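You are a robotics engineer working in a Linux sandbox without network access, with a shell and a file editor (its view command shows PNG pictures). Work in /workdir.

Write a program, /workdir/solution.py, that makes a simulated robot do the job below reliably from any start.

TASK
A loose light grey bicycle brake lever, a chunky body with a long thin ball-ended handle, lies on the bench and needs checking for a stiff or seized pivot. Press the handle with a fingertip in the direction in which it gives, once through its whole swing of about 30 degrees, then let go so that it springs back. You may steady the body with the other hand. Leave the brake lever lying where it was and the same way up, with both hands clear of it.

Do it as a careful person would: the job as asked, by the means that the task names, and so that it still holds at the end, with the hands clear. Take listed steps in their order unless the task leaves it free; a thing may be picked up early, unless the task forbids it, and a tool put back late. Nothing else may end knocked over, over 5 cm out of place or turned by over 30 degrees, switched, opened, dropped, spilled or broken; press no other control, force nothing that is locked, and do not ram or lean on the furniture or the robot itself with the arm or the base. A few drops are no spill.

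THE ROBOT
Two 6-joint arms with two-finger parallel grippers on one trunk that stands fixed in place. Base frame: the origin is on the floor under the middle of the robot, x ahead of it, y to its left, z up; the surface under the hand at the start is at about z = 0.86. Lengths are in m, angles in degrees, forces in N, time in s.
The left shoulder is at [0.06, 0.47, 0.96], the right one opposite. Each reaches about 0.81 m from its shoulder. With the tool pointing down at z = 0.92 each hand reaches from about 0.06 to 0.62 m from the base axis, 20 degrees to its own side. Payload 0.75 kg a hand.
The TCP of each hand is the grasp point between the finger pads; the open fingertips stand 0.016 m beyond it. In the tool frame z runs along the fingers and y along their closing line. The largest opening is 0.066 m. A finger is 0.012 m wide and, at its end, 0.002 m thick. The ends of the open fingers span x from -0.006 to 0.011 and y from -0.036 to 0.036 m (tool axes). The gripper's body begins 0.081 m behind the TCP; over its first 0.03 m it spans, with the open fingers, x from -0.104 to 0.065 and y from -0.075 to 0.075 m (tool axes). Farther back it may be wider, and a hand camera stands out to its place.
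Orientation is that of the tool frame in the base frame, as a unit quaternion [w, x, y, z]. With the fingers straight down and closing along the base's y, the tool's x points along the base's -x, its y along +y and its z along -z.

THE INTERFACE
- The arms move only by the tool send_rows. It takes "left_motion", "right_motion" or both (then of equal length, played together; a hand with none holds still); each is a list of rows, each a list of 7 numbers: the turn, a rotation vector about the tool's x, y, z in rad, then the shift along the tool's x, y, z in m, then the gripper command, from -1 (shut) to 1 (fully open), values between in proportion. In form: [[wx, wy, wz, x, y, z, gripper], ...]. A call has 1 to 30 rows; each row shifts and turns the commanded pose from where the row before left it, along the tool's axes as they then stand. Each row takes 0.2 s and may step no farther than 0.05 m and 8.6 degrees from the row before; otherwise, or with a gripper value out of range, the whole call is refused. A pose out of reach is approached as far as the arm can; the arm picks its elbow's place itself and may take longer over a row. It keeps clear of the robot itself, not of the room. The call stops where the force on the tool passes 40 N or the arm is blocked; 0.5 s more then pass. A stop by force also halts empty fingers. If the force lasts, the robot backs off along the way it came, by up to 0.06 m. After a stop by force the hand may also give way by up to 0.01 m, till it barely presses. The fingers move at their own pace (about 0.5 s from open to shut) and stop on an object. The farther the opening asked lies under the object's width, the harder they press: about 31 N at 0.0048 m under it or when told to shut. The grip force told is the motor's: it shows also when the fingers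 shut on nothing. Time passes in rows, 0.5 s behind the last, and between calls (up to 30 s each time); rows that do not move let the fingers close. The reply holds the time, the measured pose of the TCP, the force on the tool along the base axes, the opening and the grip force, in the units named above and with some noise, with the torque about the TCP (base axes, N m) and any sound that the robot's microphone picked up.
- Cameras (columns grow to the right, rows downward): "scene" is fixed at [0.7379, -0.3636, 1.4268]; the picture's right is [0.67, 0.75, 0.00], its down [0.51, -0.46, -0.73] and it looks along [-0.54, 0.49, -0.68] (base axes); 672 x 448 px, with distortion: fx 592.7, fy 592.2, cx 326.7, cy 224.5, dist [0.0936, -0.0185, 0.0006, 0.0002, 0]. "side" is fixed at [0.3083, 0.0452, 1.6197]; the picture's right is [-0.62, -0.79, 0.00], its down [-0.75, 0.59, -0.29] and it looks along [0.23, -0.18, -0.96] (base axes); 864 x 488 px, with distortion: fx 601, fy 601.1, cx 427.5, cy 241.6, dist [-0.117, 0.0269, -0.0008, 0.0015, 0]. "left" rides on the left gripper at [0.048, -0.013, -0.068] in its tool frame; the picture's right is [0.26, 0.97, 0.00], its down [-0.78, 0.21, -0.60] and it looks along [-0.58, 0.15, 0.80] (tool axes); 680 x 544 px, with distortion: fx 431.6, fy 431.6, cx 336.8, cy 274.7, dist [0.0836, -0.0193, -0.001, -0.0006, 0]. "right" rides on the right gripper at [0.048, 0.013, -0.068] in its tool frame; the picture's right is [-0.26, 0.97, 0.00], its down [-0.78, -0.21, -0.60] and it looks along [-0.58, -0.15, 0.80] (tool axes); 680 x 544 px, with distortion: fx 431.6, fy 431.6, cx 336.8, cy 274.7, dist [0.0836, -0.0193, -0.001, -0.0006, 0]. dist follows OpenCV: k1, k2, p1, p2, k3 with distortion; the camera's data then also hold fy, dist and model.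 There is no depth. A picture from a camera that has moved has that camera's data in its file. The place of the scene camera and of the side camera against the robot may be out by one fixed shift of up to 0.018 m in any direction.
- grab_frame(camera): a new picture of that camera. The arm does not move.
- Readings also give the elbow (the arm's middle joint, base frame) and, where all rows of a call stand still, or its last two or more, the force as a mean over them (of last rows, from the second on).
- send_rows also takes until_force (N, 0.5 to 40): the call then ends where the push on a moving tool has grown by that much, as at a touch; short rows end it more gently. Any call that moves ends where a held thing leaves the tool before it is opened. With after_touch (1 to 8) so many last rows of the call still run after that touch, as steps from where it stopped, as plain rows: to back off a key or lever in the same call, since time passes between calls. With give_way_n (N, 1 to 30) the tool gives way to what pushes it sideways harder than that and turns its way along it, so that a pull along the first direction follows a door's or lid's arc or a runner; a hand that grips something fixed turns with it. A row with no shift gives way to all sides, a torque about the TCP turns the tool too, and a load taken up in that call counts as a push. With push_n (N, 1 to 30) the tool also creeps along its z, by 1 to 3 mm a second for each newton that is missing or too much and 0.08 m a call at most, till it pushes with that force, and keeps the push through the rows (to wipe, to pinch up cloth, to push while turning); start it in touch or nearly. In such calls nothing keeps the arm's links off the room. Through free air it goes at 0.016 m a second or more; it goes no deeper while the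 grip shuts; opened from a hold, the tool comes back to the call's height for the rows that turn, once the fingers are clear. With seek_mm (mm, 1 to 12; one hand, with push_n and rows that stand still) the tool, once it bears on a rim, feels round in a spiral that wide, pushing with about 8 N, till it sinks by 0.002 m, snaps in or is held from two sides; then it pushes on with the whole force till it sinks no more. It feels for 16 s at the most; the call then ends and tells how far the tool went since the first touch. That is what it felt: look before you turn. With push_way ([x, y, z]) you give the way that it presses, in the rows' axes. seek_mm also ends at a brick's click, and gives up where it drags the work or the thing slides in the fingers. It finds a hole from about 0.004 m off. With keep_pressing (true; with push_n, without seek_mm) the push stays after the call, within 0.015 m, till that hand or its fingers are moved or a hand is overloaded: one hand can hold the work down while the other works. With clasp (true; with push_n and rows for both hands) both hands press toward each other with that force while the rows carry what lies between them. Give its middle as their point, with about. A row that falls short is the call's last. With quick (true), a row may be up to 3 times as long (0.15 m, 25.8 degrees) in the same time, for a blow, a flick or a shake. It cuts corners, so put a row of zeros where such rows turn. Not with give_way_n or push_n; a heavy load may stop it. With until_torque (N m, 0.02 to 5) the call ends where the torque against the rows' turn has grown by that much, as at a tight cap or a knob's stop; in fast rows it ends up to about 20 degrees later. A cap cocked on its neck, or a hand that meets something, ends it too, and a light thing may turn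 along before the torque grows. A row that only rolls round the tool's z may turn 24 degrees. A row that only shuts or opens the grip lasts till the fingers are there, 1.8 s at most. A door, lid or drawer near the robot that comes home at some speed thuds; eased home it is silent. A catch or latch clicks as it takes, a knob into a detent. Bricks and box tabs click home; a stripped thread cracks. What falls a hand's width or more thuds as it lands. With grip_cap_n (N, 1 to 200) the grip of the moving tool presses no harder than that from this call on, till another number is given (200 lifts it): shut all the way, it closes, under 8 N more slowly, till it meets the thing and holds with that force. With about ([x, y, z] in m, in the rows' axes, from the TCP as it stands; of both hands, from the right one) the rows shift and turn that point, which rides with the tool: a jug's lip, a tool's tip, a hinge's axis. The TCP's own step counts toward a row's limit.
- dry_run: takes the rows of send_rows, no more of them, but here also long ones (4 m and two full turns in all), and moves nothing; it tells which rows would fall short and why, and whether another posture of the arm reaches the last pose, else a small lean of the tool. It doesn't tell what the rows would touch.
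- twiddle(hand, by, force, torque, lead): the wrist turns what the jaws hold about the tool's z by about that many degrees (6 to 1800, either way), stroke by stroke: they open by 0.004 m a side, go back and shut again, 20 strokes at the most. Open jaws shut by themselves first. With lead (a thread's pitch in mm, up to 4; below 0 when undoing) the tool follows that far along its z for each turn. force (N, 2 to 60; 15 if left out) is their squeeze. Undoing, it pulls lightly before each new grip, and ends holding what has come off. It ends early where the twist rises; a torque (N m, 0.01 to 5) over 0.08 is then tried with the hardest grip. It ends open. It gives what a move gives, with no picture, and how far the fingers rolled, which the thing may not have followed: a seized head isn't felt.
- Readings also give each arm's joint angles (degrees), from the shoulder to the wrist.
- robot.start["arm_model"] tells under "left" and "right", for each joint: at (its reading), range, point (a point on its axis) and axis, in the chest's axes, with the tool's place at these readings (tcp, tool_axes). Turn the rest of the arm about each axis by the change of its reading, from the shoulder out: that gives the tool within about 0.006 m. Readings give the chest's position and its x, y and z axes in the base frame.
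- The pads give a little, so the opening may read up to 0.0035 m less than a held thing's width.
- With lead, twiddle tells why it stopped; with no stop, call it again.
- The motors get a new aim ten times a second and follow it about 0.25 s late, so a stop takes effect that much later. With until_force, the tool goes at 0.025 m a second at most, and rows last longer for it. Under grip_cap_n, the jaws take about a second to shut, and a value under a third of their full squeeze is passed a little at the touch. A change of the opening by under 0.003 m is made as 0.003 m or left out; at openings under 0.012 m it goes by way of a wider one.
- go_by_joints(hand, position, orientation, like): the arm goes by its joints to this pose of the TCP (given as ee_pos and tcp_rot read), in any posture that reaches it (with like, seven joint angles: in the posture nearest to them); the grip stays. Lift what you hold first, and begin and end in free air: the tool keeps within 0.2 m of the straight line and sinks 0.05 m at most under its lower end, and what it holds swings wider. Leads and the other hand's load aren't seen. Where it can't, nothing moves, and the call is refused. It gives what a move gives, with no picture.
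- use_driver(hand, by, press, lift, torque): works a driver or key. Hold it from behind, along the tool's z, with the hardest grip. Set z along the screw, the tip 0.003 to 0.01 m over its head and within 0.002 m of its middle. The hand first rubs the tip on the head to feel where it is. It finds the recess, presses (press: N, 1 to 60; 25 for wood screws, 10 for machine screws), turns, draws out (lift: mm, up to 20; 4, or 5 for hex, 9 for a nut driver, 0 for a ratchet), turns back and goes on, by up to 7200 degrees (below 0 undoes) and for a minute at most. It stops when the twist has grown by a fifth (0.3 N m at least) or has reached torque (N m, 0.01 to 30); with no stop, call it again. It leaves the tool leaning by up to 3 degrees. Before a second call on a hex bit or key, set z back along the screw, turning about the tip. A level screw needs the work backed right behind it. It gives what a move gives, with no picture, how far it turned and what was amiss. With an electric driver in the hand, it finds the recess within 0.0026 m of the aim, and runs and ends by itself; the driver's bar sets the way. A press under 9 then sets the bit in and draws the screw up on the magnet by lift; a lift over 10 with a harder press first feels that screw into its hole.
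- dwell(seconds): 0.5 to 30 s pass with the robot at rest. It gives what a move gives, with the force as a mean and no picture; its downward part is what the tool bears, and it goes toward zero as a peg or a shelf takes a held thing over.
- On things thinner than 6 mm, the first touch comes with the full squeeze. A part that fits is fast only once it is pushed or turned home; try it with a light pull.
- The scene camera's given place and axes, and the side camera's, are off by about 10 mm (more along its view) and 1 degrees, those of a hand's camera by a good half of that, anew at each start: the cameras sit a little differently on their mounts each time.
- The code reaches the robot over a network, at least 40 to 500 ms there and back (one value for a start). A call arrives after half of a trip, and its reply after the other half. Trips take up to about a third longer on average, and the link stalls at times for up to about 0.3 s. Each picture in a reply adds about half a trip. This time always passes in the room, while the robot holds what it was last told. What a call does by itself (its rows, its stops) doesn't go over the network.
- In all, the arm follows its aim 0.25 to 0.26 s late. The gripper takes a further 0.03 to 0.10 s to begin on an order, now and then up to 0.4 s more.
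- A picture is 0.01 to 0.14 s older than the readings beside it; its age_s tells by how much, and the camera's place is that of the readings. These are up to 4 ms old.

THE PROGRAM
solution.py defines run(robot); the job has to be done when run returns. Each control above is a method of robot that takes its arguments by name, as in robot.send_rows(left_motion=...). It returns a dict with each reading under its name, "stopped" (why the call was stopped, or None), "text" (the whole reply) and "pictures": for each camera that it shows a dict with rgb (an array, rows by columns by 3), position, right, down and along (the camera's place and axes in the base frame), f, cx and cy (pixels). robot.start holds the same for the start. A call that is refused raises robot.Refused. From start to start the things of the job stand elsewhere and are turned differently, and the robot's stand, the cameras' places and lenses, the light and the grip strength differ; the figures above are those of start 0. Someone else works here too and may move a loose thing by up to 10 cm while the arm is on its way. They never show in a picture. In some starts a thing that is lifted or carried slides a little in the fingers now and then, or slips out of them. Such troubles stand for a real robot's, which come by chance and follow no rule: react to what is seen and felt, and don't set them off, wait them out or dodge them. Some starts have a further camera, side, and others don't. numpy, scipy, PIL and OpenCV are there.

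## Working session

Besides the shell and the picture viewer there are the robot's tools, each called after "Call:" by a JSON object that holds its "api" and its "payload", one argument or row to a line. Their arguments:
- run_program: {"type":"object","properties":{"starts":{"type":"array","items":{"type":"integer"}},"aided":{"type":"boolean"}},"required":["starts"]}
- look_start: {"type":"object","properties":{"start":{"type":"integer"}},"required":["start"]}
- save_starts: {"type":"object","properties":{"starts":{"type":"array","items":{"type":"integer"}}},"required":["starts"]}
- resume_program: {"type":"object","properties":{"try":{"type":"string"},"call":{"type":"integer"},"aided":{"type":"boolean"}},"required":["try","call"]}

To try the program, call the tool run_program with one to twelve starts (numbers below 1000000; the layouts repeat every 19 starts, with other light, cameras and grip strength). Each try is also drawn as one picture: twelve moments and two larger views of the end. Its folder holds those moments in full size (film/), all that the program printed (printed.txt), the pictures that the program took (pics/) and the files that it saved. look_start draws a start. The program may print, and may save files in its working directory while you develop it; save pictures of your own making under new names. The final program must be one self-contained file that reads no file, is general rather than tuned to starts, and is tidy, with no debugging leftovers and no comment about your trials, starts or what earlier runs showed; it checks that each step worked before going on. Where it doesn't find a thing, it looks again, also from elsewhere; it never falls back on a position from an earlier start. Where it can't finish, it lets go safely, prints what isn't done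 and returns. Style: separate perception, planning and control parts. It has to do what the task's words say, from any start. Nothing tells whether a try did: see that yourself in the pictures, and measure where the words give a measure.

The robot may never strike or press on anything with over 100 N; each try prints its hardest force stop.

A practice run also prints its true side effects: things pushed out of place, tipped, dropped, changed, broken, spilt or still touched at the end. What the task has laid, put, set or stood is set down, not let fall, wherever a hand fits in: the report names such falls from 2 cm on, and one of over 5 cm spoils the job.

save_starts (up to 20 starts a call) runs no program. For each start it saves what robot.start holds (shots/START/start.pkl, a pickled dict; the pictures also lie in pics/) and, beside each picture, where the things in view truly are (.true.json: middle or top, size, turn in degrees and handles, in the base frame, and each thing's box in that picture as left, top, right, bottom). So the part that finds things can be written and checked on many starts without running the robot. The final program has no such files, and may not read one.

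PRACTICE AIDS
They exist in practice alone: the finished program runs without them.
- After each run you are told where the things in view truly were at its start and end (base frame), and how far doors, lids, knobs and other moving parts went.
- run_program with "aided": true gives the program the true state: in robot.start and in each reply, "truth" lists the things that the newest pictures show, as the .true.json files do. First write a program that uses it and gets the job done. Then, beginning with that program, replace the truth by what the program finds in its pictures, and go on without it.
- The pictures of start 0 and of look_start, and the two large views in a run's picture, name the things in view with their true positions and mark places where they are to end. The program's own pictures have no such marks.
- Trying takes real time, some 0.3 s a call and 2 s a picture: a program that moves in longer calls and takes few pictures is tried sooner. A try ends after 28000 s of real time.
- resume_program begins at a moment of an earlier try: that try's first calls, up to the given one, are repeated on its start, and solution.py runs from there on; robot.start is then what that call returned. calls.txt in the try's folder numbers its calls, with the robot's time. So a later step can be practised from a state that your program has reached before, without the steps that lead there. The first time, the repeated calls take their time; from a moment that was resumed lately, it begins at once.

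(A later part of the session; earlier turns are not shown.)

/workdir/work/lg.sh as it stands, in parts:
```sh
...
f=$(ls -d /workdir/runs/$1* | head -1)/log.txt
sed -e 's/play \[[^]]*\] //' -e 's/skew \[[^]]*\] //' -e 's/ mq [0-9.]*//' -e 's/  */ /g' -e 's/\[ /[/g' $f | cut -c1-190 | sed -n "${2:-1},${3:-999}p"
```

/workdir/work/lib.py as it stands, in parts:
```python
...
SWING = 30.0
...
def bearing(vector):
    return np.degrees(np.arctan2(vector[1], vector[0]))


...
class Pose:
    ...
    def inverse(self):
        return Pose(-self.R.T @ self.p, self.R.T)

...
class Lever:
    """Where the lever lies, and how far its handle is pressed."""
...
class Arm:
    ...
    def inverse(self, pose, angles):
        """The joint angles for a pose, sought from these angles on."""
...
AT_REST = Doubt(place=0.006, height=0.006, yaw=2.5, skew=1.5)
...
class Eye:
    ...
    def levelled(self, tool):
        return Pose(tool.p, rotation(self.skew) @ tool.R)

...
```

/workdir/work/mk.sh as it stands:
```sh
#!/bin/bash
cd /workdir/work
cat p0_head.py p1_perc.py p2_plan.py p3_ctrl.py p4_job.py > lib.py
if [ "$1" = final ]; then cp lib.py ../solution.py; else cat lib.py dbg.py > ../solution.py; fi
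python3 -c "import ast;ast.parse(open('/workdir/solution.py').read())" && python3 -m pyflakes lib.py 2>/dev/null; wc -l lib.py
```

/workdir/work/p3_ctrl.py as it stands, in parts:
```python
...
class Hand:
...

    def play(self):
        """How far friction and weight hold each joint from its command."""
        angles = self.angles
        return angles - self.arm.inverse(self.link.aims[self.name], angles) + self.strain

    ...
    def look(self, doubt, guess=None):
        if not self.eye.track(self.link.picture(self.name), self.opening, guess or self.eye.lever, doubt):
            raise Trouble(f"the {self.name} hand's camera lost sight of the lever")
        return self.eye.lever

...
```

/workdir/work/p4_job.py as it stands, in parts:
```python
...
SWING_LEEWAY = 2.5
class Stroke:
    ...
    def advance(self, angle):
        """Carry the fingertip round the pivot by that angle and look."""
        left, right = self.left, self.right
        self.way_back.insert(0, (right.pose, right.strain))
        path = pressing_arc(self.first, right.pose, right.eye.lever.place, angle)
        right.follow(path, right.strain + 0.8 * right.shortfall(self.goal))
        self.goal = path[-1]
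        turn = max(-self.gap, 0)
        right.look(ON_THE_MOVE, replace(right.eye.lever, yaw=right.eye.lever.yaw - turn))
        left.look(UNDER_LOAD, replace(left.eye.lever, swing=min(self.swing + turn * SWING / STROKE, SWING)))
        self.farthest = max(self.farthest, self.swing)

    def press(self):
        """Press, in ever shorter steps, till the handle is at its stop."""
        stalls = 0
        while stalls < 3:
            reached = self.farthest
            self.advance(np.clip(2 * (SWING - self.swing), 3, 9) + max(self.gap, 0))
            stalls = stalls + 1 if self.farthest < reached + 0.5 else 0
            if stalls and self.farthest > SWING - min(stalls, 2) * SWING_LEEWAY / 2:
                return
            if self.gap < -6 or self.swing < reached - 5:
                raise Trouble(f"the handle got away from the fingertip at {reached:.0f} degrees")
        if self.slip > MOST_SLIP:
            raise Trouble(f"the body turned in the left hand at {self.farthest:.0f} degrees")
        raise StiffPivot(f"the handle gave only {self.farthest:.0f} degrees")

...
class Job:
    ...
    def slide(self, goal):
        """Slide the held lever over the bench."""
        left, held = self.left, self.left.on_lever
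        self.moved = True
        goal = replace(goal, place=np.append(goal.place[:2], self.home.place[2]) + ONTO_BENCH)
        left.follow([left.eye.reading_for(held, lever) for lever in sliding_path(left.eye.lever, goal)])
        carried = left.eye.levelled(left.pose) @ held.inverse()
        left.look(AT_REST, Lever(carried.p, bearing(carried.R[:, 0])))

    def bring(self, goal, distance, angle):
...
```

View /workdir/runs/021_start16/film.png

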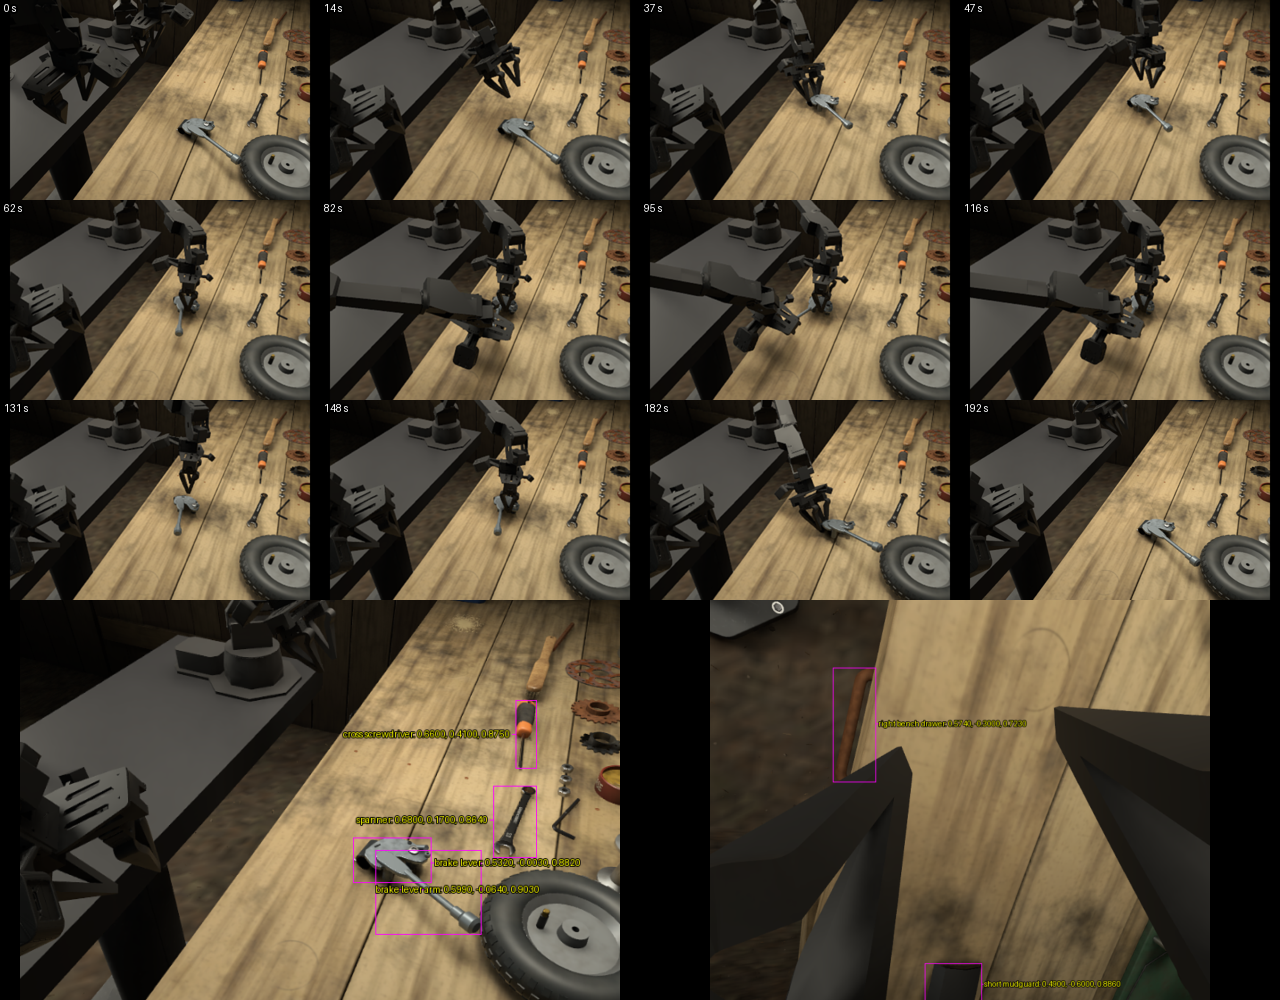

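```bash
cd /workdir/work && python3 - <<'EOF'
s=open('p3_ctrl.py').read()
s=s.replace('''    def play(self):''','''    def carried(self, held):
        """Where the lever is if the hand still has that pose on it."""
        pose = self.eye.levelled(self.pose) @ held.inverse()
        return Lever(pose.p, bearing(pose.R[:, 0]))

    def play(self):''')
open('p3_ctrl.py','w').write(s)
s=open('p4_job.py').read()
s=s.replace('''        carried = left.eye.levelled(left.pose) @ held.inverse()
        left.look(AT_REST, Lever(carried.p, bearing(carried.R[:, 0])))
''','''        left.look(AT_REST, left.carried(held))
''')
s=s.replace("        left, right = self.left, self.right\n        self.way_back","        left, right, held = self.left, self.right, self.left.on_lever\n        self.way_back")
s=s.replace("replace(left.eye.lever, swing=min(","replace(left.carried(held), swing=min(")
s=s.replace("            if stalls and self.farthest > SWING - min(stalls, 2) * SWING_LEEWAY / 2:","            if (stalls > 0 and self.farthest > SWING - 0.7) or (stalls > 1 and self.is_through):")
open('p4_job.py','w').write(s)
EOF
./mk.sh
```

```text
1107 lib.py
```

Call:
{"api": "run_program", "payload": {
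  "starts": [4,0,10,12,13,17,18,1],
  "aided": true
}}

```text
start 4: the program ran to its end; ended at 115 s after 86 calls; force stops 0; side effects: none; picture: runs/023_start4/film.png
truly, at the start (base frame, m): brake lever arm middle [0.449, -0.058, 0.903], turned to -0.0 degrees (shut 0.0, open 30.0); brake lever middle [0.38, 0.0, 0.882], turned -90.0 degrees; spanner middle [0.53, 0.17, 0.864], turned -96.0 degrees; hex key middle [0.61, 0.21, 0.862], turned -110.0 degrees; scooter wheel middle [0.61, -0.05, 0.885], turned 180.0 degrees; hub nut middle [0.67, 0.095, 0.944], turned 180.0 degrees; nut middle [0.59, 0.27, 0.864], turned -140.0 degrees; sanding block middle [0.54, -0.28, 0.875], turned -170.0 degrees; wheel hub middle [0.67, 0.095, 0.909], turned 180.0 degrees; nut middle [0.59, 0.305, 0.864], turned -160.0 degrees; nut middle [0.59, 0.34, 0.864], turned 180.0 degrees; cross screwdriver middle [0.51, 0.41, 0.875], turned -85.0 degrees; right bench drawer middle [0.424, -0.3, 0.723], slid to 0.0 (shut 0.0, open 0.34); grease tin middle [0.67, 0.31, 0.874], turned 180.0 degrees
truly, at the end (base frame, m): brake lever arm middle [0.45, -0.061, 0.903], turned to -0.0 degrees (shut 0.0, open 30.0); sanding block middle [0.54, -0.28, 0.875], turned -170.0 degrees; spanner middle [0.53, 0.17, 0.864], turned -96.0 degrees; brake lever middle [0.381, -0.003, 0.882], turned -90.0 degrees; cross screwdriver middle [0.51, 0.41, 0.875], turned -85.0 degrees; right bench drawer middle [0.424, -0.3, 0.723], slid to 0.0 (shut 0.0, open 0.34); nut middle [0.59, 0.27, 0.864], turned -140.0 degrees; hex key middle [0.61, 0.21, 0.862], turned -110.0 degrees; nut middle [0.59, 0.305, 0.864], turned -160.0 degrees; nut middle [0.59, 0.34, 0.864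], turned 180.0 degrees; short mudguard middle [0.34, -0.6, 0.886], turned -92.0 degrees; sponge middle [0.68, -0.29, 0.876]; scooter wheel middle [0.61, -0.05, 0.885], turned 180.0 degrees; hub nut middle [0.67, 0.095, 0.944], turned 180.0 degrees; grease tin middle [0.67, 0.31, 0.874], turned 180.0 degrees; wheel hub middle [0.67, 0.095, 0.909], turned 180.0 degrees
truly, parts that move: brake lever arm turns from 0 (shut) to 30 (open) degrees: -0 at the start, -0 to 30 on the way, -0 at the end; right bench drawer slides from 0 (shut) to 340 (open) mm: 0 at the start, 0 to 0 on the way, 0 at the end; gauge needle turns from 0 (shut) to 240 (open) degrees: -0 at the start, -0 to -0 on the way, -0 at the end; bleed button slides from 0 (shut) to 4 (open) mm: -0 at the start, -0 to -0 on the way, -0 at the end
The handle gave 29 degrees.
The handle sprang back.
The lever lies where it was.

start 0: the program ran to its end; ended at 120 s after 89 calls; force stops 0; side effects: none; picture: runs/023_start0/film.png
truly, at the start (base frame, m): brake lever arm middle [0.549, -0.058, 0.903], turned to -0.0 degrees (shut 0.0, open 30.0); brake lever middle [0.48, 0.0, 0.882], turned -90.0 degrees; sanding block middle [0.64, -0.28, 0.875], turned -170.0 degrees; spanner middle [0.63, 0.17, 0.864], turned -96.0 degrees; right bench drawer middle [0.524, -0.3, 0.723], slid to 0.0 (shut 0.0, open 0.34); scooter wheel middle [0.71, -0.05, 0.885], turned -180.0 degrees
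truly, at the end (base frame, m): brake lever arm middle [0.549, -0.06, 0.903], turned to -0.0 degrees (shut 0.0, open 30.0); brake lever middle [0.479, -0.002, 0.882], turned -90.0 degrees; sanding block middle [0.64, -0.28, 0.875], turned -170.0 degrees; spanner middle [0.63, 0.17, 0.864], turned -96.0 degrees; short mudguard middle [0.44, -0.6, 0.886], turned -92.0 degrees; cross screwdriver middle [0.61, 0.41, 0.875], turned -85.0 degrees; nut middle [0.69, 0.27, 0.864], turned -140.0 degrees; nut middle [0.69, 0.305, 0.864], turned -160.0 degrees; hex key middle [0.71, 0.21, 0.862], turned -110.0 degrees; nut middle [0.69, 0.34, 0.864], turned -180.0 degrees
truly, parts that move: brake lever arm turns from 0 (shut) to 30 (open) degrees: -0 at the start, -0 to 30 on the way, -0 at the end; right bench drawer slides from 0 (shut) to 340 (open) mm: 0 at the start, 0 to 0 on the way, 0 at the end
The handle gave 30 degrees.
The handle sprang back.
The lever lies where it was.

start 10: the program ran to its end; ended at 157 s after 97 calls; force stops 0; side effects: none; picture: runs/023_start10/film.png
truly, at the start (base frame, m): brake lever arm middle [0.549, -0.008, 0.903], turned to -0.0 degrees (shut 0.0, open 30.0); brake lever middle [0.48, 0.05, 0.882], turned -90.0 degrees; spanner middle [0.63, 0.22, 0.864], turned -96.0 degrees; sanding block middle [0.64, -0.23, 0.875], turned -170.0 degrees; hex key middle [0.71, 0.26, 0.862], turned -110.0 degrees; scooter wheel middle [0.71, 0.0, 0.885], turned -180.0 degrees; nut middle [0.69, 0.32, 0.864], turned -140.0 degrees; right bench drawer middle [0.524, -0.25, 0.723], slid to 0.0 (shut 0.0, open 0.34)
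truly, at the end (base frame, m): brake lever arm middle [0.546, -0.009, 0.903], turned to -0.0 degrees (shut 0.0, open 30.0); brake lever middle [0.477, 0.05, 0.882], turned -90.0 degrees; short mudguard middle [0.44, -0.55, 0.886], turned -92.0 degrees; sanding block middle [0.64, -0.23, 0.875], turned -170.0 degrees; spanner middle [0.63, 0.22, 0.864], turned -96.0 degrees; cross screwdriver middle [0.61, 0.46, 0.875], turned -85.0 degrees; nut middle [0.69, 0.32, 0.864], turned -140.0 degrees; hex key middle [0.71, 0.26, 0.862], turned -110.0 degrees; nut middle [0.69, 0.355, 0.864], turned -160.0 degrees; nut middle [0.69, 0.39, 0.864], turned -180.0 degrees
truly, parts that move: brake lever arm turns from 0 (shut) to 30 (open) degrees: -0 at the start, -0 to 30 on the way, -0 at the end; right bench drawer slides from 0 (shut) to 340 (open) mm: 0 at the start, 0 to 0 on the way, 0 at the end
The handle gave 30 degrees.
The handle sprang back.
The lever lies where it was.

start 12: the program ran to its end; ended at 165 s after 117 calls; force stops 0; side effects: brake lever was pushed out of place; picture: runs/023_start12/film.png
truly, at the start (base frame, m): brake lever arm middle [0.599, 0.042, 0.903], turned to -0.0 degrees (shut 0.0, open 30.0); brake lever middle [0.53, 0.1, 0.882], turned -90.0 degrees; spanner middle [0.68, 0.27, 0.864], turned -96.0 degrees; right bench drawer middle [0.574, -0.2, 0.723], slid to 0.0 (shut 0.0, open 0.34); sanding block middle [0.69, -0.18, 0.875], turned -170.0 degrees; hex key middle [0.76, 0.31, 0.862], turned -110.0 degrees; short mudguard middle [0.49, -0.5, 0.886], turned -92.0 degrees; nut middle [0.74, 0.37, 0.864], turned -140.0 degrees
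truly, at the end (base frame, m): brake lever arm middle [0.482, 0.003, 0.903], turned to -0.0 degrees (shut 0.0, open 30.0); brake lever middle [0.484, 0.093, 0.882], turned -141.0 degrees; short mudguard middle [0.49, -0.5, 0.886], turned -92.0 degrees; scooter wheel middle [0.76, 0.05, 0.885], turned -180.0 degrees; spanner middle [0.68, 0.27, 0.864], turned -96.0 degrees; sanding block middle [0.69, -0.18, 0.875], turned -170.0 degrees; wheel hub middle [0.82, 0.195, 0.909], turned 180.0 degrees; right bench drawer middle [0.574, -0.2, 0.723], slid to 0.0 (shut 0.0, open 0.34); hex key middle [0.76, 0.31, 0.862], turned -110.0 degrees; nut middle [0.74, 0.37, 0.864], turned -140.0 degrees; sponge middle [0.83, -0.19, 0.876]
truly, parts that move: brake lever arm turns from 0 (shut) to 30 (open) degrees: -0 at the start, -0 to 30 on the way, -0 at the end; right bench drawer slides from 0 (shut) to 340 (open) mm: 0 at the start, 0 to 0 on the way, 0 at the end
The handle gave 30 degrees.
The handle sprang back.
trouble: the left hand did not get to its place at the lever
trouble: the left hand did not get to its place at the lever
trouble: the left arm was held up on its way
trouble: the left arm was held up on its way
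Not done: putting the lever back: the left arm was held up on its way
trouble: the left arm was held up on its way
trouble: the left arm was held up on its way
Not done: taking the left hand clear: the left arm was held up on its way

start 13: the program ran to its end; ended at 125 s after 95 calls; force stops 0; side effects: none; picture: runs/023_start13/film.png
truly, at the start (base frame, m): brake lever arm middle [0.549, -0.008, 0.903], turned to -0.0 degrees (shut 0.0, open 30.0); brake lever middle [0.48, 0.05, 0.882], turned -90.0 degrees; sanding block middle [0.64, -0.23, 0.875], turned -170.0 degrees; right bench drawer middle [0.524, -0.25, 0.723], slid to 0.0 (shut 0.0, open 0.34); scooter wheel middle [0.71, 0.0, 0.885], turned -180.0 degrees; spanner middle [0.63, 0.22, 0.864], turned -96.0 degrees
truly, at the end (base frame, m): brake lever arm middle [0.548, -0.011, 0.903], turned to -0.0 degrees (shut 0.0, open 30.0); brake lever middle [0.479, 0.048, 0.882], turned -90.0 degrees; short mudguard middle [0.44, -0.55, 0.886], turned -92.0 degrees; sanding block middle [0.64, -0.23, 0.875], turned -170.0 degrees; spanner middle [0.63, 0.22, 0.864], turned -96.0 degrees; right bench drawer middle [0.524, -0.25, 0.723], slid to 0.0 (shut 0.0, open 0.34); cross screwdriver middle [0.61, 0.46, 0.875], turned -85.0 degrees; nut middle [0.69, 0.32, 0.864], turned -140.0 degrees; hex key middle [0.71, 0.26, 0.862], turned -110.0 degrees; nut middle [0.69, 0.355, 0.864], turned -160.0 degrees; nut middle [0.69, 0.39, 0.864], turned -180.0 degrees
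truly, parts that move: brake lever arm turns from 0 (shut) to 30 (open) degrees: -0 at the start, -0 to 30 on the way, -0 at the end; right bench drawer slides from 0 (shut) to 340 (open) mm: 0 at the start, 0 to 0 on the way, 0 at the end
The handle gave 30 degrees.
The handle sprang back.
The lever lies where it was.

start 17: the program ran to its end; ended at 180 s after 109 calls; force stops 0; side effects: none; picture: runs/023_start17/film.png
truly, at the start (base frame, m): brake lever arm middle [0.549, -0.009, 0.903], turned to -0.0 degrees (shut 0.0, open 30.0); brake lever middle [0.48, 0.05, 0.882], turned -90.0 degrees; spanner middle [0.63, 0.22, 0.864], turned -96.0 degrees; sanding block middle [0.64, -0.23, 0.875], turned -170.0 degrees; right bench drawer middle [0.524, -0.25, 0.723], slid to 0.0 (shut 0.0, open 0.34); hex key middle [0.71, 0.26, 0.862], turned -110.0 degrees; scooter wheel middle [0.71, 0.0, 0.885], turned 180.0 degrees; short mudguard middle [0.44, -0.55, 0.886], turned -92.0 degrees; nut middle [0.69, 0.32, 0.864], turned -140.0 degrees; hub nut middle [0.77, 0.145, 0.944], turned 180.0 degrees
truly, at the end (base frame, m): brake lever arm middle [0.549, -0.011, 0.903], turned to -0.0 degrees (shut 0.0, open 30.0); brake lever middle [0.48, 0.048, 0.882], turned -90.0 degrees; short mudguard middle [0.44, -0.55, 0.886], turned -92.0 degrees; sanding block middle [0.64, -0.23, 0.875], turned -170.0 degrees; spanner middle [0.63, 0.22, 0.864], turned -96.0 degrees; right bench drawer middle [0.524, -0.25, 0.723], slid to 0.0 (shut 0.0, open 0.34); cross screwdriver middle [0.61, 0.46, 0.875], turned -85.0 degrees; hex key middle [0.71, 0.26, 0.862], turned -110.0 degrees; nut middle [0.69, 0.32, 0.864], turned -140.0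 degrees; nut middle [0.69, 0.355, 0.864], turned -160.0 degrees; nut middle [0.69, 0.39, 0.864], turned 180.0 degrees
truly, parts that move: brake lever arm turns from 0 (shut) to 30 (open) degrees: -0 at the start, -0 to 30 on the way, -0 at the end; right bench drawer slides from 0 (shut) to 340 (open) mm: 0 at the start, 0 to 0 on the way, 0 at the end; gauge needle turns from 0 (shut) to 240 (open) degrees: -0 at the start, -0 to -0 on the way, -0 at the end
The handle gave 30 degrees.
The handle sprang back.
The lever lies where it was.

start 18: the program ran to its end; ended at 111 s after 82 calls; force stops 0; side effects: none; picture: runs/023_start18/film.png
truly, at the start (base frame, m): brake lever arm middle [0.499, -0.008, 0.903], turned to -0.0 degrees (shut 0.0, open 30.0); brake lever middle [0.43, 0.05, 0.882], turned -90.0 degrees; sanding block middle [0.59, -0.23, 0.875], turned -170.0 degrees; spanner middle [0.58, 0.22, 0.864], turned -96.0 degrees; right bench drawer middle [0.474, -0.25, 0.723], slid to 0.0 (shut 0.0, open 0.34); scooter wheel middle [0.66, 0.0, 0.885], turned 180.0 degrees; hex key middle [0.66, 0.26, 0.862], turned -110.0 degrees; short mudguard middle [0.39, -0.55, 0.886], turned -92.0 degrees; sponge middle [0.73, -0.24, 0.876]; hub nut middle [0.72, 0.145, 0.944], turned 180.0 degrees; nut middle [0.64, 0.32, 0.864], turned -140.0 degrees; wheel hub middle [0.72, 0.145, 0.909], turned 180.0 degrees; nut middle [0.64, 0.355, 0.864], turned -160.0 degrees; nut middle [0.64, 0.39, 0.864], turned 180.0 degrees; cross screwdriver middle [0.56, 0.46, 0.875], turned -85.0 degrees
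truly, at the end (base frame, m): brake lever arm middle [0.496, -0.01, 0.903], turned to -0.0 degrees (shut 0.0, open 30.0); brake lever middle [0.427, 0.049, 0.882], turned -90.0 degrees; sanding block middle [0.59, -0.23, 0.875], turned -170.0 degrees; spanner middle [0.58, 0.22, 0.864], turned -96.0 degrees; short mudguard middle [0.39, -0.55, 0.886], turned -92.0 degrees; right bench drawer middle [0.474, -0.25, 0.723], slid to 0.0 (shut 0.0, open 0.34); hex key middle [0.66, 0.26, 0.862], turned -110.0 degrees; nut middle [0.64, 0.32, 0.864], turned -140.0 degrees; cross screwdriver middle [0.56, 0.46, 0.875], turned -85.0 degrees; nut middle [0.64, 0.355, 0.864], turned -160.0 degrees; nut middle [0.64, 0.39, 0.864], turned 180.0 degrees; sponge middle [0.73, -0.24, 0.876]; hub nut middle [0.72, 0.145, 0.944], turned 180.0 degrees; wheel hub middle [0.72, 0.145, 0.909], turned 180.0 degrees; scooter wheel middle [0.66, 0.0, 0.885], turned 180.0 degrees
truly, parts that move: brake lever arm turns from 0 (shut) to 30 (open) degrees: -0 at the start, -0 to 30 on the way, -0 at the end; right bench drawer slides from 0 (shut) to 340 (open) mm: 0 at the start, 0 to 0 on the way, 0 at the end; gauge needle turns from 0 (shut) to 240 (open) degrees: -0 at the start, -0 to -0 on the way, -0 at the end
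The handle gave 30 degrees.
The handle sprang back.
The lever lies where it was.

start 1: the program ran to its end; ended at 127 s after 86 calls; force stops 0; side effects: none; picture: runs/023_start1/film.png
truly, at the start (base frame, m): brake lever arm middle [0.449, -0.008, 0.903], turned to -0.0 degrees (shut 0.0, open 30.0); brake lever middle [0.38, 0.05, 0.882], turned -90.0 degrees; spanner middle [0.53, 0.22, 0.864], turned -96.0 degrees; sanding block middle [0.54, -0.23, 0.875], turned -170.0 degrees; scooter wheel middle [0.61, 0.0, 0.885], turned -180.0 degrees; hex key middle [0.61, 0.26, 0.862], turned -110.0 degrees; right bench drawer middle [0.424, -0.25, 0.723], slid to 0.0 (shut 0.0, open 0.34); hub nut middle [0.67, 0.145, 0.944], turned 180.0 degrees; wheel hub middle [0.67, 0.145, 0.909], turned 180.0 degrees; nut middle [0.59, 0.32, 0.864], turned -140.0 degrees; nut middle [0.59, 0.355, 0.864], turned -160.0 degrees; sponge middle [0.68, -0.24, 0.876]; nut middle [0.59, 0.39, 0.864], turned -180.0 degrees; cross screwdriver middle [0.51, 0.46, 0.875], turned -85.0 degrees; grease tin middle [0.67, 0.36, 0.874], turned -180.0 degrees; short mudguard middle [0.34, -0.55, 0.886], turned -92.0 degrees
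truly, at the end (base frame, m): brake lever arm middle [0.45, -0.01, 0.903], turned to -0.0 degrees (shut 0.0, open 30.0); brake lever middle [0.382, 0.049, 0.882], turned -91.0 degrees; sanding block middle [0.54, -0.23, 0.875], turned -170.0 degrees; spanner middle [0.53, 0.22, 0.864], turned -96.0 degrees; short mudguard middle [0.34, -0.55, 0.886], turned -92.0 degrees; hex key middle [0.61, 0.26, 0.862], turned -110.0 degrees; nut middle [0.59, 0.32, 0.864], turned -140.0 degrees; right bench drawer middle [0.424, -0.25, 0.723], slid to 0.0 (shut 0.0, open 0.34); cross screwdriver middle [0.51, 0.46, 0.875], turned -85.0 degrees; nut middle [0.59, 0.355, 0.864], turned -160.0 degrees; nut middle [0.59, 0.39, 0.864], turned -180.0 degrees; tyre lever middle [0.346, -0.17, 0.707], turned -174.0 degrees; hub nut middle [0.67, 0.145, 0.944], turned 180.0 degrees; sponge middle [0.68, -0.24, 0.876]; wheel hub middle [0.67, 0.145, 0.909], turned 180.0 degrees; grease tin middle [0.67, 0.36, 0.874], turned -180.0 degrees
truly, parts that move: brake lever arm turns from 0 (shut) to 30 (open) degrees: -0 at the start, -0 to 30 on the way, -0 at the end; right bench drawer slides from 0 (shut) to 340 (open) mm: 0 at the start, 0 to 0 on the way, 0 at the end; gauge needle turns from 0 (shut) to 240 (open) degrees: -0 at the start, -0 to -0 on the way, -0 at the end
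The handle gave 29 degrees.
The handle sprang back.
The lever lies where it was.
```

```bash
cd /workdir/work && f=/workdir/runs/023_start12/log.txt; k=$(grep -n 'check_return' $f | head -1 | cut -d: -f1); grep work $f | head -1; sed -e 's/  */ /g' -e 's/\[ /[/g' -e 's/ mq [0-9.]*//' $f | sed -n "$k,\$p" | cut -c1-330
```

```text
work [-60.   0.   0.] -48.0
t108 r travel<withdraw<find<check_return err [-2.3 -0.5 6.4] 1.5 play [0. 0.4 0.1 0.8 -0.1 0. ] wd 0.369 F [11. 7. 5.] w 46.0 
 fingers l 66.0 0.0 
t112 l back_out<back_off<find<check_retur err [-0.1 -0.4 -1.4] 0.2 play [0.1 2. -0.4 0.1 -0.2 -0.1] wd 0.554 F [21. -16. 0.] w 66.0 
t115 l travel<find<check_return err [-1.4 2.6 -0.7] 0.6 play [-0.2 1.6 -0.2 0.5 0.1 -0.1] wd 0.476 F [12. -16. 2.] w 66.0 
 look32 l x5 [465.7 81. 857.9] yaw -49.9 sw -0.0 skew [2.1 -0.9] q 0.87 0.88 n372 tip [-4.3 -11.4 126.1] c -56.8 T (-0.0, [0.484, 0.093, 0.882], -141.0, 0)
 look33 l x1 [465.5 80.8 858.1] yaw -50.1 sw -0.2 skew [2. -0.8] q 0.93 0.91 n388 tip [-4.5 -11.2 126. ] c -56.7 T (-0.0, [0.484, 0.093, 0.882], -141.0, 0)
t118 l travel<find<put_back err [-1.3 1.3 -1.7] 0.4 play [0.1 -0.7 0.9 0.2 0.1 -0.2] wd 0.478 F [-11. 13. -2.] w 66.0 
 look34 l x5 [466.3 80.8 857.7] yaw -50.1 sw -0.2 skew [2. -1.2] q 0.89 0.91 n409 tip [-3.1 -1.8 125.3] c -55.7 T (-0.0, [0.484, 0.093, 0.882], -141.0, 0)
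t122 l move<hold<bring<put_back err [-4.9 -32.8 27.9] 26.8 play [14.4 -6.6 2.3 -39.9 -17.2 57.1] wd 0.441 F [13. -14. 0.] w 54.0 ['left hand out of reach, approached as far as the arm can: row 5 (row 5: joint 6 at its end (1 is at the shoulder); short by 0.004 m and 3.0 degrees)']
 look35 l x1 [470.2 80.8 862.6] yaw -49.8 sw -0.2 skew [2.7 -0.7] q 0.95 1.00 n454 tip [-28.9 8.4 96.7] c -75.3 T (-0.0, [0.484, 0.093, 0.882], -141.0, 0)
t126 l move<steer<close_in<hold<bring<put err [-1.8 -29.3 28.6] 27.5 play [14.1 -7. 2.8 -44.9 -19.3 63.5] wd 0.430 F [13. -12. -2.] w 54.0 
 look36 l x1 [471.6 81.1 862.3] yaw -49.5 sw -0.2 skew [2.6 -0.9] q 0.94 0.94 n447 tip [-27.5 14.5 63.4] c -74.9 T (-0.0, [0.484, 0.093, 0.882], -141.0, 0)
t129 l move<steer<close_in<hold<bring<put err [3.5 -26.7 28.8] 28.1 play [13.9 -7.5 3.1 -44.8 -20. 63.9] wd 0.432 F [14. -12. -2.] w 54.0 
 look37 l x1 [471.3 80.9 862.6] yaw -49.5 sw -0.2 skew [2.6 -0.7] q 0.94 0.93 n476 tip [-25.6 21.2 63.2] c -73.6 T (-0.0, [0.484, 0.093, 0.882], -141.0, 0)
t132 l move<steer<close_in<hold<bring<put err [2.9 -26.9 27.9] 27.9 play [14. -7.3 3.2 -44.9 -19.9 63.9] wd 0.432 F [13. -12. -2.] w 54.0 
 look38 l x1 [471.5 80.8 862.5] yaw -49.5 sw -0.2 skew [2.4 -0.7] q 0.95 0.92 n459 tip [-26.1 20.4 62.6] c -74.0 T (-0.0, [0.484, 0.093, 0.882], -141.0, 0)
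t135 l move<steer<close_in<hold<bring<put err [2.7 -27.1 28.4] 28.2 play [14. -7.4 3.2 -45. -19.9 64.4] wd 0.432 F [14. -13. -2.] w 54.0 
 look39 l x1 [471.4 80.8 862.6] yaw -49.6 sw -0.2 skew [2.2 -0.7] q 0.95 0.92 n460 tip [-25.7 20.1 62.9] c -73.6 T (-0.0, [0.484, 0.093, 0.882], -141.0, 0)
t138 l move<steer<close_in<hold<bring<put err [2.3 -25.5 28.2] 28.2 play [13.9 -7.5 3.4 -45.2 -19.6 64.2] wd 0.432 F [15. -14. -2.] w 54.0 
 look40 l x1 [471.2 80.8 862.6] yaw -49.5 sw -0.2 skew [2.2 -0.6] q 0.95 0.91 n453 tip [-27.2 21.2 63.1] c -73.7 T (-0.0, [0.484, 0.093, 0.882], -141.0, 0)
t141 l move<steer<close_in<hold<bring<put err [3.1 -27.2 29. ] 27.9 play [14. -7.2 2.8 -45.3 -19.1 64.4] wd 0.433 F [15. -13. -2.] w 54.0 
 look41 l x1 [471.4 80.8 862.5] yaw -49.6 sw -0.2 skew [2.5 -0.8] q 0.95 0.94 n467 tip [-25.7 20.2 63.8] c -73.8 T (-0.0, [0.484, 0.093, 0.882], -141.0, 0)
TROUBLE the left hand did not get to its place at the lever
t145 l back_out<back_off<find<put_back err [-5.2 -45.2 47.2] 29.2 play [17.1 10.4 -17. -43.2 23. 54.1] wd 0.502 F [1. 1. -9.] w 54.0 
t147 l travel<find<put_back err [13.5 -29.5 1. ] 29.0 play [8.2 20.7 -34.5 -15.9 35.2 19. ] wd 0.568 F [14. -26. 1.] w 54.0 
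 look42 l x5 [463.9 76.3 849.1] yaw -49.7 sw -0.0 skew [-0.9 -0.8] q 0.85 0.99 n232 tip [27.2 3.5 137.9] c -28.9 T (-0.0, [0.484, 0.093, 0.882], -141.0, 0)
t150 l move<hold<bring<put_back err [28.3 -94.1 95.6] 86.2 play [32.1 35.2 -75.6 -93.6 50.3 113.7] wd 0.604 F [-10. 21. -4.] w 54.0 ['left hand out of reach, approached as far as the arm can: row 2 (row 2: the arm is stretched; short by 0.009 m and 5.0 degrees)']
 look43 l x1 [466.8 70.4 855.6] yaw -50.7 sw 0.0 skew [-0.4 0.3] q 0.87 1.00 n263 tip [28.1 9. 163. ] c -17.9 T (-0.0, [0.484, 0.093, 0.882], -141.0, 0)
t152 l move<steer<close_in<hold<bring<put err [25.2 -89.8 126.8] 87.2 play [31.8 34.4 -80.7 -98.2 56.4 118.3] wd 0.606 F [-4. 9. -0.] w 54.0 ['left hand out of reach, approached as far as the arm can: row 1 (row 1: the arm is stretched; short by 0.012 m and 7.0 degrees)']
 look44 l x1 [466.8 73. 846.5] yaw -50.8 sw 0.0 skew [-1.5 -0.9] q 0.90 1.00 n266 tip [30.6 7.7 173.6] c -17.3 T (-0.0, [0.484, 0.093, 0.882], -141.0, 0)
t154 l move<steer<close_in<hold<bring<put err [24.9 -92.4 131.1] 87.7 play [32.1 35.3 -81.6 -97.3 56.9 117.5] wd 0.606 F [2. -2. 0.] w 54.0 ['left hand out of reach, approached as far as the arm can: row 1 (row 1: the arm is stretched; short by 0.015 m and 8.0 degrees)']
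 look45 l x1 [468.2 69.9 848.1] yaw -50.9 sw 0.0 skew [-1.8 -0.8] q 0.90 1.00 n267 tip [27.8 8.5 167.5] c -17.1 T (-0.0, [0.484, 0.093, 0.882], -141.0, 0)
t155 l move<steer<close_in<hold<bring<put err [23.4 -89.5 129.3] 87.6 play [31.7 35.1 -80.6 -96.3 56.7 116.4] wd 0.606 F [0. -1. 1.] w 54.0 ['left hand out of reach, approached as far as the arm can: row 1 (row 1: the arm is stretched; short by 0.015 m and 7.0 degrees)']
 look46 l x1 [467.8 68.9 848.3] yaw -50.9 sw -0.0 skew [-2.2 -0.6] q 0.93 1.00 n269 tip [27.3 9.4 167. ] c -17.2 T (-0.0, [0.484, 0.093, 0.882], -141.0, 0)
t156 l move<steer<close_in<hold<bring<put err [23.7 -88.6 129. ] 87.5 play [31.4 36. -80.5 -95.7 57.6 114.9] wd 0.606 F [0. -1. 1.] w 54.0 ['left hand out of reach, approached as far as the arm can: row 1 (row 1: the arm is stretched; short by 0.015 m and 7.0 degrees)']
 look47 l x1 [466.9 68.3 848.1] yaw -50.8 sw 0.0 skew [-2.5 -0.2] q 0.93 1.00 n273 tip [27.5 10.3 166.8] c -17.3 T (-0.0, [0.484, 0.093, 0.882], -141.0, 0)
t158 l move<steer<close_in<hold<bring<put err [24.6 -88. 128.8] 87.1 play [31.1 35.1 -80.9 -95.1 57.3 115.5] wd 0.606 F [1. -1. -0.] w 54.0 ['left hand out of reach, approached as far as the arm can: row 1 (row 1: the arm is stretched; short by 0.014 m and 7.0 degrees)']
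 look48 l x1 [465.6 67.5 848.2] yaw -50.7 sw 0.0 skew [-2.8 0.2] q 0.94 1.00 n273 tip [27.5 11.4 166.5] c -17.5 T (-0.0, [0.484, 0.093, 0.882], -141.0, 0)
t160 l move<steer<close_in<hold<bring<put err [25.9 -87.2 128.6] 86.9 play [30.7 35.9 -81.2 -94.8 58.3 114.6] wd 0.606 F [0. -2. 0.] w 54.0 ['left hand out of reach, approached as far as the arm can: row 1 (row 1: the arm is stretched; short by 0.015 m and 7.0 degrees)']
 look49 l x1 [465.5 66.9 847.3] yaw -50.7 sw 0.0 skew [-3.1 0.3] q 0.90 1.00 n266 tip [27.2 11.8 167.2] c -17.6 T (-0.0, [0.484, 0.093, 0.882], -141.0, 0)
TROUBLE the left hand did not get to its place at the lever
t161 l back_out<back_off<find<put_back err [75.9 -50.6 -57.5] 0.0 play [-4.8 33.5 -44.9 -2.1 5.8 -15.3] wd 0.606 F [1. -1. 0.] w 54.0 ['left hand out of reach, approached as far as the arm can: row 1 (row 1: the arm is stretched; short by 0.015 m and 8.0 degrees)']
t162 l travel<find<put_back err [27.8 -23.6 23.1] 40.8 play [7.7 42.7 -69.6 -21.9 55.1 10.9] wd 0.606 F [0. -2. -2.] w 54.0 ['left hand out of reach, approached as far as the arm can: row 1 (row 1: the arm is stretched; short by 0.028 m and 1.0 degrees)']
TROUBLE the left arm was held up on its way
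t163 l travel<find<put_back err [27.8 -23.6 22.8] 40.8 play [7.7 42.6 -69.6 -21.9 55. 11.1] wd 0.606 F [0. -3. -2.] w 54.0 ['left hand out of reach, approached as far as the arm can: row 1 (row 1: the arm is stretched; short by 0.009 m and 7.0 degrees)']
TROUBLE the left arm was held up on its way
t164 l travel<withdraw<<lambda> err [162.3 -192.6 -14.5] 30.8 play [5.5 76.9 -101.5 -26.2 38.4 -1.7] wd 0.606 F [-1. 0. -2.] w 54.0 ['left hand out of reach, approached as far as the arm can: row 1 (row 1: the arm is stretched; short by 0.008 m and 7.0 degrees)']
TROUBLE the left arm was held up on its way
t165 l travel<withdraw<<lambda> err [162.4 -192.6 -14.3] 30.8 play [5.5 77.1 -101.5 -26.2 38.6 -1.9] wd 0.606 F [-0. -0. -2.] w 54.0 ['left hand out of reach, approached as far as the arm can: row 1 (row 1: the arm is stretched; short by 0.037 m and 4.0 degrees)']
TROUBLE the left arm was held up on its way
```

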